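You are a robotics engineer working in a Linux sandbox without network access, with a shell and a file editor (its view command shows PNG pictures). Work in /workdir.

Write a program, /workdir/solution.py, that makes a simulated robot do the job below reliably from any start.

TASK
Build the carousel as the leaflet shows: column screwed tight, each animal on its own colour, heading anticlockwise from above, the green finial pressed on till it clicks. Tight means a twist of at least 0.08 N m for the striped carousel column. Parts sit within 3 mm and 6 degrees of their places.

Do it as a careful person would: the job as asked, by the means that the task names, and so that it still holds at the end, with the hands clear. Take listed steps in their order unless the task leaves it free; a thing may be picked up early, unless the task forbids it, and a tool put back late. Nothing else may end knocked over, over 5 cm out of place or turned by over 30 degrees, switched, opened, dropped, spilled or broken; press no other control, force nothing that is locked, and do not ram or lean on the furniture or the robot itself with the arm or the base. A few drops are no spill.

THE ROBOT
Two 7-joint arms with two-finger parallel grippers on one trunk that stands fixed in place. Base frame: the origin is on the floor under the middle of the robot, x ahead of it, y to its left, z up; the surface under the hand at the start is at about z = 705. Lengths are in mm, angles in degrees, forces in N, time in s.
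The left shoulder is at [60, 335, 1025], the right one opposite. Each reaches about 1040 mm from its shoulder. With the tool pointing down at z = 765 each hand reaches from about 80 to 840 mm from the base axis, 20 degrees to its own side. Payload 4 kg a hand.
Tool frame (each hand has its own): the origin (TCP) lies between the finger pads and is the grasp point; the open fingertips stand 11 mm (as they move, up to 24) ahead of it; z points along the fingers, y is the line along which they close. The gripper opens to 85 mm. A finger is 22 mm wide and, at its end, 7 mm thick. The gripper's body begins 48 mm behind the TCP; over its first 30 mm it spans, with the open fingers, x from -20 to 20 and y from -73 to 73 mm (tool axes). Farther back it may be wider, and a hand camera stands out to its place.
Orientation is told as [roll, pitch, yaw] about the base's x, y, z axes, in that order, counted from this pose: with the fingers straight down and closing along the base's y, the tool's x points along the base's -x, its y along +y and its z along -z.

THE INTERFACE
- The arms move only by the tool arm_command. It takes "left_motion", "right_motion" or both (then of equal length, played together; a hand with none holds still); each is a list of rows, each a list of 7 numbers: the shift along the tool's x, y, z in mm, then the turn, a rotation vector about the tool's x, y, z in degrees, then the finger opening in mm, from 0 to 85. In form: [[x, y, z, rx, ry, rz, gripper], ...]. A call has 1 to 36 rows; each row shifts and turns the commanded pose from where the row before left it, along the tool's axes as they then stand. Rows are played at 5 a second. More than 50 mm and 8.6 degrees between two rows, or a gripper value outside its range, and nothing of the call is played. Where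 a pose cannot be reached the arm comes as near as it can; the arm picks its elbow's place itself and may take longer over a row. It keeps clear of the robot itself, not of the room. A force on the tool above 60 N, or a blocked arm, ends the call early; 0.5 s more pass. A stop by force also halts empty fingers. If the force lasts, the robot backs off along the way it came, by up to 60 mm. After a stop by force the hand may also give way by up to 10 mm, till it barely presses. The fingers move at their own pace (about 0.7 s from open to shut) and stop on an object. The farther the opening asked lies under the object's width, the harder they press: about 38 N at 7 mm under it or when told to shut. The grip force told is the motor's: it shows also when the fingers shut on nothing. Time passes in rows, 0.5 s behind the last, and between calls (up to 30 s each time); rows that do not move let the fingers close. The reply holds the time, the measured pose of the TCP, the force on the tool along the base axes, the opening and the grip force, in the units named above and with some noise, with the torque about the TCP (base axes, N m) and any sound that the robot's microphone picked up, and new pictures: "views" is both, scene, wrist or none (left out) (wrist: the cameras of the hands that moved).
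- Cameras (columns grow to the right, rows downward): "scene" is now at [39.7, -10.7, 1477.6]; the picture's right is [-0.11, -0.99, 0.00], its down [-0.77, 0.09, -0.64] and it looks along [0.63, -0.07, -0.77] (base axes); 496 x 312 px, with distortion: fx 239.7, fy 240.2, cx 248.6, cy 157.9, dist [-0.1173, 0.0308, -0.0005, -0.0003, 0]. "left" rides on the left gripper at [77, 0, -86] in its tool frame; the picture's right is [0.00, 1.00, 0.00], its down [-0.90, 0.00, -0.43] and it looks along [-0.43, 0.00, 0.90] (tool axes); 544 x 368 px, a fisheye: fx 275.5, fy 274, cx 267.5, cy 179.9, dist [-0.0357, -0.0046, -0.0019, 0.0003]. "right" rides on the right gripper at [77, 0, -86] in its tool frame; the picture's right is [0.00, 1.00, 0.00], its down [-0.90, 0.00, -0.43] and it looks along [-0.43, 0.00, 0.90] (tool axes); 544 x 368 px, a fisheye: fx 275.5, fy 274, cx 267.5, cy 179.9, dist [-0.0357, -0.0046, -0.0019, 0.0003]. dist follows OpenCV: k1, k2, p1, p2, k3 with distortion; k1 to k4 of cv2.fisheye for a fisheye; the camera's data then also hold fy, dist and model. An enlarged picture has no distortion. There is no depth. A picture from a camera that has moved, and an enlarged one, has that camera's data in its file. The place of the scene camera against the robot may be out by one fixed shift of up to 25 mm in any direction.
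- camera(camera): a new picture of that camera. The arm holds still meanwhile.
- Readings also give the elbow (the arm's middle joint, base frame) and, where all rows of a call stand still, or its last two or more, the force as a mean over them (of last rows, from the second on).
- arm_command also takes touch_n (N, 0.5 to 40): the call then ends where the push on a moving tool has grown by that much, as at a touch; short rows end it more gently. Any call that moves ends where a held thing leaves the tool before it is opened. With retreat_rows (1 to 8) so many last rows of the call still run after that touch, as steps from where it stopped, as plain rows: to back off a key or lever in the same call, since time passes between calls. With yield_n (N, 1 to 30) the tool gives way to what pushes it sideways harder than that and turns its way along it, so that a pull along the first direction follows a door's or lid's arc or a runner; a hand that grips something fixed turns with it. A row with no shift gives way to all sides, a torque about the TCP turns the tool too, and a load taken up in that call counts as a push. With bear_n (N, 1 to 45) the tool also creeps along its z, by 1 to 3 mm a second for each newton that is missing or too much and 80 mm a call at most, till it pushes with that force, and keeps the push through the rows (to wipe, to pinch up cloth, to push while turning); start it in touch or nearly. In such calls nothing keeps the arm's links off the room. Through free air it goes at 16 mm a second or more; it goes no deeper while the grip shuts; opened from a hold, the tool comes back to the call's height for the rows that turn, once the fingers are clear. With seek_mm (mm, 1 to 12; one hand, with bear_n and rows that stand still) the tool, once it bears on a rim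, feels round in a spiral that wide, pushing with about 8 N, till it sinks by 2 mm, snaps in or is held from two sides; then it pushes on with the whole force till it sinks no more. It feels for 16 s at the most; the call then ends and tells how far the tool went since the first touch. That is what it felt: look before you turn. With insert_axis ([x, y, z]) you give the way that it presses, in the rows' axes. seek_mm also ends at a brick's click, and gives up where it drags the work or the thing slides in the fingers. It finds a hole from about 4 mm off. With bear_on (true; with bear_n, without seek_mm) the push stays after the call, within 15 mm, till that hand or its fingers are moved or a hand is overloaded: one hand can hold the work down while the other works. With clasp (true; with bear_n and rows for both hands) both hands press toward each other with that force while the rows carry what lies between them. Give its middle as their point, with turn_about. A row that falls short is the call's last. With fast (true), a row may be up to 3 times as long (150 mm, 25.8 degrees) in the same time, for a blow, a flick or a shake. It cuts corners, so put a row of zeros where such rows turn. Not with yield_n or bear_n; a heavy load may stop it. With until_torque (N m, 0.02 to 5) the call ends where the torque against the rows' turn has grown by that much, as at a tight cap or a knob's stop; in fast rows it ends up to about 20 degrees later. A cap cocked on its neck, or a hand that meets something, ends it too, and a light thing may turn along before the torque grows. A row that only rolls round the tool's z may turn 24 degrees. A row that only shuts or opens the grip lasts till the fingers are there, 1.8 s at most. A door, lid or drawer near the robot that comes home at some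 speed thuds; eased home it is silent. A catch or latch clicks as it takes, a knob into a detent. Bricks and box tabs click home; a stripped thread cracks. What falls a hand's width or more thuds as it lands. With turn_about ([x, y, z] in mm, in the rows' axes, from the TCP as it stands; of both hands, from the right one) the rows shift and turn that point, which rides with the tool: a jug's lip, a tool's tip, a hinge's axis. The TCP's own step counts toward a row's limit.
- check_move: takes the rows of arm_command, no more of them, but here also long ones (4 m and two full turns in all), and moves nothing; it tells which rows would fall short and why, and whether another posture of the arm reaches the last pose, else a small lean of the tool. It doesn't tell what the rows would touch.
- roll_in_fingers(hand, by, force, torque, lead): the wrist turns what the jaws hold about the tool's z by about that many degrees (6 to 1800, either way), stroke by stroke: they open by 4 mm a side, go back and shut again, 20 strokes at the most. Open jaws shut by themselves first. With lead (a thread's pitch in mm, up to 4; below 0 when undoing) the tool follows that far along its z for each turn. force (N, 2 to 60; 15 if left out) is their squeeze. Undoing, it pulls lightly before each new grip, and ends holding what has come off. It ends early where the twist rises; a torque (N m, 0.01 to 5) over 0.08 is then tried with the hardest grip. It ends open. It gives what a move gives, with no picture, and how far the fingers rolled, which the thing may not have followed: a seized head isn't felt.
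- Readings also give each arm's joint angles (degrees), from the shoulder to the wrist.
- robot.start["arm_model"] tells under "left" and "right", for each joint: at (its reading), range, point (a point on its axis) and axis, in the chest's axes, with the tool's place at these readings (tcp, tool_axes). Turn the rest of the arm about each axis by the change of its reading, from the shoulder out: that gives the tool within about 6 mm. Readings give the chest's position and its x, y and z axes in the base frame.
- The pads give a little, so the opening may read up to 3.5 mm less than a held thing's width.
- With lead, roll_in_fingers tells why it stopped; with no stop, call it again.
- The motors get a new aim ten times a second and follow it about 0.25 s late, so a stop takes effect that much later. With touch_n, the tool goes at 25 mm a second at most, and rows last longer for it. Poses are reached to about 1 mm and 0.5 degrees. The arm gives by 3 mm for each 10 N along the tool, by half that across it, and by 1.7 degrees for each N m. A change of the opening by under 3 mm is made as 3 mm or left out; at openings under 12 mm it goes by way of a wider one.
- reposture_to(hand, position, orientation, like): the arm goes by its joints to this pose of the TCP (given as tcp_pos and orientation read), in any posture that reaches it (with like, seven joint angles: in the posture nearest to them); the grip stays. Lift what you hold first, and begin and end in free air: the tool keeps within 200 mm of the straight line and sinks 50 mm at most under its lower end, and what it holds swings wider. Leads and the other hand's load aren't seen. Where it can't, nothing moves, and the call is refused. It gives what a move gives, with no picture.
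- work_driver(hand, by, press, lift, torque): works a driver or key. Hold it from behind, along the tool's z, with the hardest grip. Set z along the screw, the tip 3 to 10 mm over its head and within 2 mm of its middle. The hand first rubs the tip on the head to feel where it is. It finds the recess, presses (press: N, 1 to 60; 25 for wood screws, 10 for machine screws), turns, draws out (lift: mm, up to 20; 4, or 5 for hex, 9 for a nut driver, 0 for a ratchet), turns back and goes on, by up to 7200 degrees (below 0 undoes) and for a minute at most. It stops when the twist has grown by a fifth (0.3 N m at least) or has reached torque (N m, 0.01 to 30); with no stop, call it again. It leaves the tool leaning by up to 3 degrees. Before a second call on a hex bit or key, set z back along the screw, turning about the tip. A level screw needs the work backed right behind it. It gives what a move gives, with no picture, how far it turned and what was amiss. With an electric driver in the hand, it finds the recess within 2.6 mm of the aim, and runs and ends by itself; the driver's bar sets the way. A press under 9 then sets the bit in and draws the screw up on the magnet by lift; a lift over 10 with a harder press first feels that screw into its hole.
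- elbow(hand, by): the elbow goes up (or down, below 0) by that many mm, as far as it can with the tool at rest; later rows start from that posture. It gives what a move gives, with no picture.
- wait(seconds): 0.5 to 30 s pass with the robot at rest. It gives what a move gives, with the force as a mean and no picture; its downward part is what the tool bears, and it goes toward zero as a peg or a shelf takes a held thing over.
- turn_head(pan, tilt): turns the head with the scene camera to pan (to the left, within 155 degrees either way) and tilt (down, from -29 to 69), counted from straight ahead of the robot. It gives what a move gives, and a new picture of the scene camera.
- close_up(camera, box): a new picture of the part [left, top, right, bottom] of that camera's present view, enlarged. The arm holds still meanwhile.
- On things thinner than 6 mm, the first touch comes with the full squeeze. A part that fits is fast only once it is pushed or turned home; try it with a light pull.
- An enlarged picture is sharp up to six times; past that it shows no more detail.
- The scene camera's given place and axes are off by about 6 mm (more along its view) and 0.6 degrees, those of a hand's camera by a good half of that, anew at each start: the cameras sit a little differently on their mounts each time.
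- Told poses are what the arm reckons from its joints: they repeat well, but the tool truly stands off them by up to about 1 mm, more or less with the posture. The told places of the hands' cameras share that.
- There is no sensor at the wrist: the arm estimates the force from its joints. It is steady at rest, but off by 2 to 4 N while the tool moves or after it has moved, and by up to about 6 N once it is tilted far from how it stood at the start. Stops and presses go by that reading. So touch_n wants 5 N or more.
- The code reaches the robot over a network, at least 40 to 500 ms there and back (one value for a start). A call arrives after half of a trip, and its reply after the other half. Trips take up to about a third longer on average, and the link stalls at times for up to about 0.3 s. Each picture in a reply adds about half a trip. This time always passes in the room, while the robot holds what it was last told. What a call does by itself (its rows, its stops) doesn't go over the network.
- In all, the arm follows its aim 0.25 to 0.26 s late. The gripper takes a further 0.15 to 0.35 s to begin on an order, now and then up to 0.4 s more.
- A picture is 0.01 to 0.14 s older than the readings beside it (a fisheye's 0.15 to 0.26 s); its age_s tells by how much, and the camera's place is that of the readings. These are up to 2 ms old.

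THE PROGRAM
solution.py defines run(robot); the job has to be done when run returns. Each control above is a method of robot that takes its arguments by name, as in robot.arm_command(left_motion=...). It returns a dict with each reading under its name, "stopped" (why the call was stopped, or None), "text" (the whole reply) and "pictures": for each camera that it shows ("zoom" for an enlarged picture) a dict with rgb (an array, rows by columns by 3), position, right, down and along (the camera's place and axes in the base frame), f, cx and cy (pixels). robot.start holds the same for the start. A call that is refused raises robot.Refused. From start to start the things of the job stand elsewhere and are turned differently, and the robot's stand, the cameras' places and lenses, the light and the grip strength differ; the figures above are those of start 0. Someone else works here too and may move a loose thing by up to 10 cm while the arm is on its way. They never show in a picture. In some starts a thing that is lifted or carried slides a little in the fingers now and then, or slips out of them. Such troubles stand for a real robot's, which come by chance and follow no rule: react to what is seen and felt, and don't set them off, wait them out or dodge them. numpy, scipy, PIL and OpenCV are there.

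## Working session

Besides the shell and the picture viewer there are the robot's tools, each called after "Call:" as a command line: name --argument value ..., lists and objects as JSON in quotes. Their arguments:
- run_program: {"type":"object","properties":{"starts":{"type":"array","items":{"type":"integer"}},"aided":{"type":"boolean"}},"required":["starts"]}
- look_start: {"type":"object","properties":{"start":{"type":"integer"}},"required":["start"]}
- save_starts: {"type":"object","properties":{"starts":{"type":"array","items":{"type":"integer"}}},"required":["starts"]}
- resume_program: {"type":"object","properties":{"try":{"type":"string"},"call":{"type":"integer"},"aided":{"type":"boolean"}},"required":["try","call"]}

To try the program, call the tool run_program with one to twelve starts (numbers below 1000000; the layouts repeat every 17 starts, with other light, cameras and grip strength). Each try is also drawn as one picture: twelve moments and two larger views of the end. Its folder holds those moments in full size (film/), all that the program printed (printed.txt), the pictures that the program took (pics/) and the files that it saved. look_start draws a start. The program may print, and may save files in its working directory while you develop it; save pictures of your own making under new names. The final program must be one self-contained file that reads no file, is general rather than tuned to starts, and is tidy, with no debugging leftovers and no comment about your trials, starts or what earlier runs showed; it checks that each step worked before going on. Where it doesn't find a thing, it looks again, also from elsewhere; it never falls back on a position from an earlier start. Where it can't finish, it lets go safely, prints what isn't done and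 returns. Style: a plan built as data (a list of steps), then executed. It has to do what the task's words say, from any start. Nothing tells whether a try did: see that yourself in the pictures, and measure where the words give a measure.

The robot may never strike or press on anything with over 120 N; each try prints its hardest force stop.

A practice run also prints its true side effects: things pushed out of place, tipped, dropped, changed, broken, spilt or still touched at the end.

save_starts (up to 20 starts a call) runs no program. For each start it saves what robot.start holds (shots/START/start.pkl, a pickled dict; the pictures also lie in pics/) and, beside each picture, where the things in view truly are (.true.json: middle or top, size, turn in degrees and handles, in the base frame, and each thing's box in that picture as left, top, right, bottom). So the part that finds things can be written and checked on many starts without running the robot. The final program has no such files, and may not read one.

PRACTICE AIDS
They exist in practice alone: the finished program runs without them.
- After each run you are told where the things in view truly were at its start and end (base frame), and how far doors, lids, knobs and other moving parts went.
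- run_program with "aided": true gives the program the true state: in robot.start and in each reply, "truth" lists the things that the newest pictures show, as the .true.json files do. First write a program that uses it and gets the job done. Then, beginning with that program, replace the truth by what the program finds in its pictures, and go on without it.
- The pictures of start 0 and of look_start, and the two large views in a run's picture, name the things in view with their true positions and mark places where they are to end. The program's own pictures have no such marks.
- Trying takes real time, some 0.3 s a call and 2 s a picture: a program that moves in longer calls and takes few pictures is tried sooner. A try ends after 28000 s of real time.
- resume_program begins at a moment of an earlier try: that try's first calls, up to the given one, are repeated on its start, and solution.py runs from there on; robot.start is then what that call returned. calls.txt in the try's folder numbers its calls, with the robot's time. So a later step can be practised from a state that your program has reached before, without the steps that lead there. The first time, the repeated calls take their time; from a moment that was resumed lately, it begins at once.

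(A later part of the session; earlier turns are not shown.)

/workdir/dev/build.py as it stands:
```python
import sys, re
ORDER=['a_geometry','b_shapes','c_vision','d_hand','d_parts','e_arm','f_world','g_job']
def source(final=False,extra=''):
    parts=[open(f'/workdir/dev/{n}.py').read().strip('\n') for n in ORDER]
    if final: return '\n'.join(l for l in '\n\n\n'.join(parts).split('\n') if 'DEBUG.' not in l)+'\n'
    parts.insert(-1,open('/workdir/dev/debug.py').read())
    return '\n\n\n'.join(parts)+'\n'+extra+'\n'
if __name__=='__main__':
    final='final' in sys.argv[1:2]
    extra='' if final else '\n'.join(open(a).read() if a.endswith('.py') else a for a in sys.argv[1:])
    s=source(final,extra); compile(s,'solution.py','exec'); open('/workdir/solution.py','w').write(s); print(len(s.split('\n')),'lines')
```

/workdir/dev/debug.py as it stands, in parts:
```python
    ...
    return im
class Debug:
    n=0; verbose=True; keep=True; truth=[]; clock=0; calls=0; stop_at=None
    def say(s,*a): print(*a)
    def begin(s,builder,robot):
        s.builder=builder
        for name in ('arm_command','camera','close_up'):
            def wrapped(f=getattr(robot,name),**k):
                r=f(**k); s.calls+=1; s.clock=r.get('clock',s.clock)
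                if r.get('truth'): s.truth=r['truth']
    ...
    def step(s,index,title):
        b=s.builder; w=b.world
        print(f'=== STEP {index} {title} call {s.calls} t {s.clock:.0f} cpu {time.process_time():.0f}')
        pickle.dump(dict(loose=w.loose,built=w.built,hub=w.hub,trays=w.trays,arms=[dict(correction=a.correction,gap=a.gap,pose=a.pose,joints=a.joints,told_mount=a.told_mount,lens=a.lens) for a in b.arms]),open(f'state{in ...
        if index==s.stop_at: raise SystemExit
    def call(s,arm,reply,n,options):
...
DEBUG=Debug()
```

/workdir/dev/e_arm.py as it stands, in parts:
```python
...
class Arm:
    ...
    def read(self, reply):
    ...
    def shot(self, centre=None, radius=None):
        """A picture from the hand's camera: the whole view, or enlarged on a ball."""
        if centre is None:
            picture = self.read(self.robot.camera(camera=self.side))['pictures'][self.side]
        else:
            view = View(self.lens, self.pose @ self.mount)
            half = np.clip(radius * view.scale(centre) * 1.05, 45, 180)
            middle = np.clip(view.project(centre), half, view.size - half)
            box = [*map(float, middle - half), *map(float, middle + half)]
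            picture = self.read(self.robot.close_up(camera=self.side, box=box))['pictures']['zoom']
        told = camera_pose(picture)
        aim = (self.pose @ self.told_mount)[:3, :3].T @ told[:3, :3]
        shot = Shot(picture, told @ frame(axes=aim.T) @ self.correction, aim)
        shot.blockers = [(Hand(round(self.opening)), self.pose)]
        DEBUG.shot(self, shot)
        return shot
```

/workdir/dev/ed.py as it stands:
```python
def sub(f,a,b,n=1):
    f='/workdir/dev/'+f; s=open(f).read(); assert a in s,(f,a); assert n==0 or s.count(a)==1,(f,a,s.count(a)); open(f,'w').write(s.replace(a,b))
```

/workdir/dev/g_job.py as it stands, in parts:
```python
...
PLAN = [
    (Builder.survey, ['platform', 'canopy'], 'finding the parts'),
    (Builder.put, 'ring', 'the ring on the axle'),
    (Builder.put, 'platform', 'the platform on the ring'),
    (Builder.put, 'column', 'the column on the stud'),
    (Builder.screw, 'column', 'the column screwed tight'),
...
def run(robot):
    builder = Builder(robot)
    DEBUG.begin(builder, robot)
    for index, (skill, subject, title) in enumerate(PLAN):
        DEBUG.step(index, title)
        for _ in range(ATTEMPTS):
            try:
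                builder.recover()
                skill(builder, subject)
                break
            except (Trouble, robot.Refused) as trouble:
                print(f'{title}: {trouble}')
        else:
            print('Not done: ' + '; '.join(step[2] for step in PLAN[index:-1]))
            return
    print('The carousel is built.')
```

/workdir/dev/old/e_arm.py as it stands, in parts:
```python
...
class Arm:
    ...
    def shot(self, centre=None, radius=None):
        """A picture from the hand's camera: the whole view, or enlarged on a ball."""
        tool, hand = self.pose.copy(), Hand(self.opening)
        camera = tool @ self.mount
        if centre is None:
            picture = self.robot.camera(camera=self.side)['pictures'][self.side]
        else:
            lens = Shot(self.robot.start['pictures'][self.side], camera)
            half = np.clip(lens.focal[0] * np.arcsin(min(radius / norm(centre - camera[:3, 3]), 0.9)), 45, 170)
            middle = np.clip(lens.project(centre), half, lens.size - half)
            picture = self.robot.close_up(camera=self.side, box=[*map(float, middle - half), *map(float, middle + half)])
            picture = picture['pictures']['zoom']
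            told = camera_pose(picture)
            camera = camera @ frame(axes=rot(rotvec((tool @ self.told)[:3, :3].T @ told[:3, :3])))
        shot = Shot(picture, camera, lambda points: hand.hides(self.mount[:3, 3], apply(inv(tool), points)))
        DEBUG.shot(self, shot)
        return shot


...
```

Call:
run_program --starts '[9,8]' --aided true

```text
start 9: the program crashed; ended at 12 s after 3 calls; force stops 0; side effects: none; picture: runs/013_start9/film.png
truly, at the start (base frame, mm): carousel foot middle [632.0, -57.0, 741.0], turned 178.0 degrees; wooden spacer ring middle [716.0, 115.0, 717.0], turned -93.0 degrees; carousel platform middle [674.0, 268.0, 725.0], turned -73.0 degrees; carousel pole middle [560.0, -245.0, 761.0], turned -90.0 degrees; carousel pole middle [610.0, -245.0, 761.0], turned -90.0 degrees; carousel pole middle [660.0, -245.0, 761.0], turned -90.0 degrees; carousel pole middle [710.0, -245.0, 761.0], turned -90.0 degrees; carousel dog middle [558.0, 308.0, 732.0], turned -85.0 degrees; carousel duck middle [547.0, -334.0, 731.0], turned 85.0 degrees; carousel fish middle [555.0, 194.0, 729.0], turned -105.0 degrees; carousel rabbit middle [549.0, -435.0, 733.0], turned -80.0 degrees; carousel canopy middle [665.0, -395.0, 730.0], turned -80.0 degrees; striped carousel column middle [636.0, 120.0, 765.0], turned -93.0 degrees; carousel finial middle [560.0, 116.0, 724.0], turned -93.0 degrees; wooden play tray middle [641.0, 219.0, 712.0], turned -93.0 degrees; wooden play tray middle [635.0, -350.0, 718.0], turned -90.0 degrees
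truly, at the end (base frame, mm): carousel foot middle [632.0, -57.0, 741.0], turned 178.0 degrees; wooden spacer ring middle [716.0, 115.0, 717.0], turned -93.0 degrees; carousel platform middle [674.0, 268.0, 725.0], turned -73.0 degrees; carousel pole middle [560.0, -245.0, 761.0], turned -90.0 degrees; carousel pole middle [610.0, -245.0, 761.0], turned -90.0 degrees; carousel pole middle [660.0, -245.0, 761.0], turned -90.0 degrees; carousel pole middle [710.0, -245.0, 761.0], turned -90.0 degrees; carousel dog middle [558.0, 308.0, 732.0], turned -85.0 degrees; carousel duck middle [547.0, -334.0, 731.0], turned 85.0 degrees; carousel fish middle [555.0, 194.0, 729.0], turned -105.0 degrees; carousel rabbit middle [549.0, -435.0, 733.0], turned -80.0 degrees; carousel canopy middle [665.0, -395.0, 730.0], turned -80.0 degrees; striped carousel column middle [636.0, 120.0, 765.0], turned -93.0 degrees; carousel finial middle [560.0, 116.0, 724.0], turned -93.0 degrees; wooden play tray middle [641.0, 219.0, 712.0], turned -93.0 degrees; wooden play tray middle [635.0, -350.0, 718.0], turned -90.0 degrees
=== STEP 0 finding the parts call 0 t 0 cpu 1
   #1 t6 r 26 [ 370.1 -519.7  980.7] y160 l0 F [-1.3  0.3 -0.1] M -0.07 o 85.2 q [-11  12  25 107  -6  62  18]  
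   #2 t12 l 29 [ 568.1  289.9 1024.7] y-180 l22 F [-1.3 -1.4 -1.2] M -0.17 o 85.2 q [15 14 12 99 -2 46 -3]  
Traceback (most recent call last):
  File "solution.py", line 1570, in run
    skill(builder, subject)
    ~~~~~^^^^^^^^^^^^^^^^^^
  File "solution.py", line 1276, in survey
    if not any(self.find_tray(arm, self.overview(arm, station)) for station in self.STATIONS):
           ~~~^^^^^^^^^^^^^^^^^^^^^^^^^^^^^^^^^^^^^^^^^^^^^^^^^^^^^^^^^^^^^^^^^^^^^^^^^^^^^^^
  File "solution.py", line 1276, in <genexpr>
    if not any(self.find_tray(arm, self.overview(arm, station)) for station in self.STATIONS):
                                   ~~~~~~~~~~~~~^^^^^^^^^^^^^^
  File "solution.py", line 1111, in overview
    return arm.shot()
           ~~~~~~~~^^
  File "solution.py", line 755, in shot
    picture = self.read(self.robot.camera(camera=self.side))['pictures'][self.side]
              ~~~~~~~~~^^^^^^^^^^^^^^^^^^^^^^^^^^^^^^^^^^^^^
  File "solution.py", line 675, in read
    turn = Rotation.from_euler('xyz', reading('orientation'), degrees=True).as_matrix()
                                      ~~~~~~~^^^^^^^^^^^^^^^
  File "solution.py", line 674, in reading
    return np.array(reply[f'{self.side}_{name}'], float)
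                    ~~~~~^^^^^^^^^^^^^^^^^^^^^^^
KeyError: 'left_orientation'

start 8: the program crashed; ended at 14 s after 3 calls; force stops 0; side effects: none; picture: runs/013_start8/film.png
truly, at the start (base frame, mm): carousel foot middle [610.0, 27.0, 741.0], turned 51.0 degrees; wooden spacer ring middle [693.0, 236.0, 717.0], turned -94.0 degrees; carousel platform middle [654.0, 389.0, 725.0], turned -74.0 degrees; carousel pole middle [560.0, -145.0, 761.0], turned -90.0 degrees; carousel pole middle [610.0, -145.0, 761.0], turned -90.0 degrees; carousel pole middle [660.0, -145.0, 761.0], turned -90.0 degrees; carousel pole middle [710.0, -145.0, 761.0], turned -90.0 degrees; carousel dog middle [539.0, 432.0, 732.0], turned -86.0 degrees; carousel duck middle [535.0, -355.0, 731.0], turned 41.0 degrees; carousel fish middle [533.0, 318.0, 729.0], turned -106.0 degrees; carousel rabbit middle [547.0, -445.0, 715.0], turned 148.0 degrees; carousel canopy middle [685.0, -294.0, 730.0], turned -103.0 degrees; striped carousel column middle [613.0, 242.0, 765.0], turned -94.0 degrees; carousel finial middle [538.0, 239.0, 724.0], turned -94.0 degrees; wooden play tray middle [620.0, 341.0, 712.0], turned -94.0 degrees; wooden play tray middle [635.0, -250.0, 718.0], turned -90.0 degrees
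truly, at the end (base frame, mm): carousel foot middle [610.0, 27.0, 741.0], turned 51.0 degrees; wooden spacer ring middle [693.0, 236.0, 717.0], turned -94.0 degrees; carousel platform middle [654.0, 389.0, 725.0], turned -74.0 degrees; carousel pole middle [560.0, -145.0, 761.0], turned -90.0 degrees; carousel pole middle [610.0, -145.0, 761.0], turned -90.0 degrees; carousel pole middle [660.0, -145.0, 761.0], turned -90.0 degrees; carousel pole middle [710.0, -145.0, 761.0], turned -90.0 degrees; carousel dog middle [539.0, 432.0, 732.0], turned -86.0 degrees; carousel duck middle [535.0, -355.0, 731.0], turned 41.0 degrees; carousel fish middle [533.0, 318.0, 729.0], turned -106.0 degrees; carousel rabbit middle [547.0, -445.0, 715.0], turned 148.0 degrees; carousel canopy middle [685.0, -294.0, 730.0], turned -103.0 degrees; striped carousel column middle [613.0, 242.0, 765.0], turned -94.0 degrees; carousel finial middle [538.0, 239.0, 724.0], turned -94.0 degrees; wooden play tray middle [620.0, 341.0, 712.0], turned -94.0 degrees; leaflet middle [917.0, 240.0, 838.0], turned -96.0 degrees
=== STEP 0 finding the parts call 0 t 0 cpu 1
   #1 t7 r 31 [ 369.9 -519.4  980.5] y160 l0 F [ 1.6  0.4 -0.5] M 0.06 o 85.2 q [-24  12  10 106  -2  62  14]  
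   #2 t13 l 29 [ 568.2  292.  1024.7] y180 l22 F [-1.4 -1.9 -1.6] M 0.03 o 85.2 q [ -9  15 -19  98  11  46 -14]  
Traceback (most recent call last):
  File "solution.py", line 1570, in run
    skill(builder, subject)
    ~~~~~^^^^^^^^^^^^^^^^^^
  File "solution.py", line 1276, in survey
    if not any(self.find_tray(arm, self.overview(arm, station)) for station in self.STATIONS):
           ~~~^^^^^^^^^^^^^^^^^^^^^^^^^^^^^^^^^^^^^^^^^^^^^^^^^^^^^^^^^^^^^^^^^^^^^^^^^^^^^^^
  File "solution.py", line 1276, in <genexpr>
    if not any(self.find_tray(arm, self.overview(arm, station)) for station in self.STATIONS):
                                   ~~~~~~~~~~~~~^^^^^^^^^^^^^^
  File "solution.py", line 1111, in overview
    return arm.shot()
           ~~~~~~~~^^
  File "solution.py", line 755, in shot
    picture = self.read(self.robot.camera(camera=self.side))['pictures'][self.side]
              ~~~~~~~~~^^^^^^^^^^^^^^^^^^^^^^^^^^^^^^^^^^^^^
  File "solution.py", line 675, in read
    turn = Rotation.from_euler('xyz', reading('orientation'), degrees=True).as_matrix()
                                      ~~~~~~~^^^^^^^^^^^^^^^
  File "solution.py", line 674, in reading
    return np.array(reply[f'{self.side}_{name}'], float)
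                    ~~~~~^^^^^^^^^^^^^^^^^^^^^^^
KeyError: 'left_orientation'
```

```bash
cd /workdir/dev; python3 - <<'EOF'
from ed import sub
sub('e_arm.py',"self.read(self.robot.camera(camera=self.side))['pictures']","self.robot.camera(camera=self.side)['pictures']")
sub('e_arm.py',"self.read(self.robot.close_up(camera=self.side, box=box))['pictures']","self.robot.close_up(camera=self.side, box=box)['pictures']")
sub('debug.py',"if index==s.stop_at: raise SystemExit","if index==s.stop_at: del PLAN[index:]; return True")
sub('g_job.py',"        DEBUG.step(index, title)\n","        if DEBUG.step(index, title): return\n")
sub('debug.py',"    def say(s,*a): print(*a)\n","""    def say(s,*a): print(*a)
    def end(s): pass
""")
s=open('debug.py').read()
s=s.replace("class Debug:","""import builtins
LOG=open('log.txt','w') if __name__!='plan_test' and not os.getcwd().endswith('dev') else None
def print(*a):
    if LOG: builtins.print(*a,file=LOG,flush=True)
    if not LOG or not str(a[0]).startswith((' ','===')): builtins.print(*a)
class Debug:""")
open('debug.py','w').write(s)
EOF
python3 build.py "DEBUG.stop_at=1"
```

```text
1585 lines
```

Call:
run_program --starts '[9]' --aided true

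```text
start 9: the program ran to its end; ended at 647 s after 367 calls; force stops 0; side effects: none; picture: runs/014_start9/film.png
truly, at the start (base frame, mm): carousel foot middle [632.0, -57.0, 741.0], turned 178.0 degrees; wooden spacer ring middle [716.0, 115.0, 717.0], turned -93.0 degrees; carousel platform middle [674.0, 268.0, 725.0], turned -73.0 degrees; carousel pole middle [560.0, -245.0, 761.0], turned -90.0 degrees; carousel pole middle [610.0, -245.0, 761.0], turned -90.0 degrees; carousel pole middle [660.0, -245.0, 761.0], turned -90.0 degrees; carousel pole middle [710.0, -245.0, 761.0], turned -90.0 degrees; carousel dog middle [558.0, 308.0, 732.0], turned -85.0 degrees; carousel duck middle [547.0, -334.0, 731.0], turned 85.0 degrees; carousel fish middle [555.0, 194.0, 729.0], turned -105.0 degrees; carousel rabbit middle [549.0, -435.0, 733.0], turned -80.0 degrees; carousel canopy middle [665.0, -395.0, 730.0], turned -80.0 degrees; striped carousel column middle [636.0, 120.0, 765.0], turned -93.0 degrees; carousel finial middle [560.0, 116.0, 724.0], turned -93.0 degrees; wooden play tray middle [641.0, 219.0, 712.0], turned -93.0 degrees; wooden play tray middle [635.0, -350.0, 718.0], turned -90.0 degrees
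truly, at the end (base frame, mm): carousel foot middle [632.0, -57.0, 741.0], turned 178.0 degrees; wooden spacer ring middle [716.0, 115.0, 717.0], turned -93.0 degrees; carousel platform middle [674.0, 268.0, 725.0], turned -73.0 degrees; carousel pole middle [560.0, -245.0, 761.0], turned -90.0 degrees; carousel pole middle [610.0, -245.0, 761.0], turned -90.0 degrees; carousel pole middle [660.0, -245.0, 761.0], turned -90.0 degrees; carousel pole middle [710.0, -245.0, 761.0], turned -90.0 degrees; carousel dog middle [558.0, 308.0, 732.0], turned -85.0 degrees; carousel duck middle [547.0, -334.0, 731.0], turned 85.0 degrees; carousel fish middle [555.0, 194.0, 729.0], turned -105.0 degrees; carousel rabbit middle [549.0, -435.0, 733.0], turned -80.0 degrees; carousel canopy middle [665.0, -395.0, 730.0], turned -80.0 degrees; striped carousel column middle [636.0, 120.0, 765.0], turned -93.0 degrees; carousel finial middle [560.0, 116.0, 724.0], turned -93.0 degrees; wooden play tray middle [641.0, 219.0, 712.0], turned -93.0 degrees; wooden play tray middle [635.0, -350.0, 718.0], turned -90.0 degrees
finding the parts: not found: column
finding the parts: not found: column
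finding the parts: not found: column
finding the parts: not found: column
finding the parts: not found: column
finding the parts: not found: column
Not done: finding the parts; the ring on the axle; the platform on the ring; the column on the stud; the column screwed tight; the red pole in its hole; the yellow pole in its hole; the blue pole in its hole; the pink pole in its hole; the dog on its colour; the duck on its colour; the fish on its colour; the rabbit on its colour; the red pole set upright; the yellow pole set upright; the blue pole set upright; the pink pole set upright; the canopy on the poles; the finial on the spindle; the finial pressed home
```

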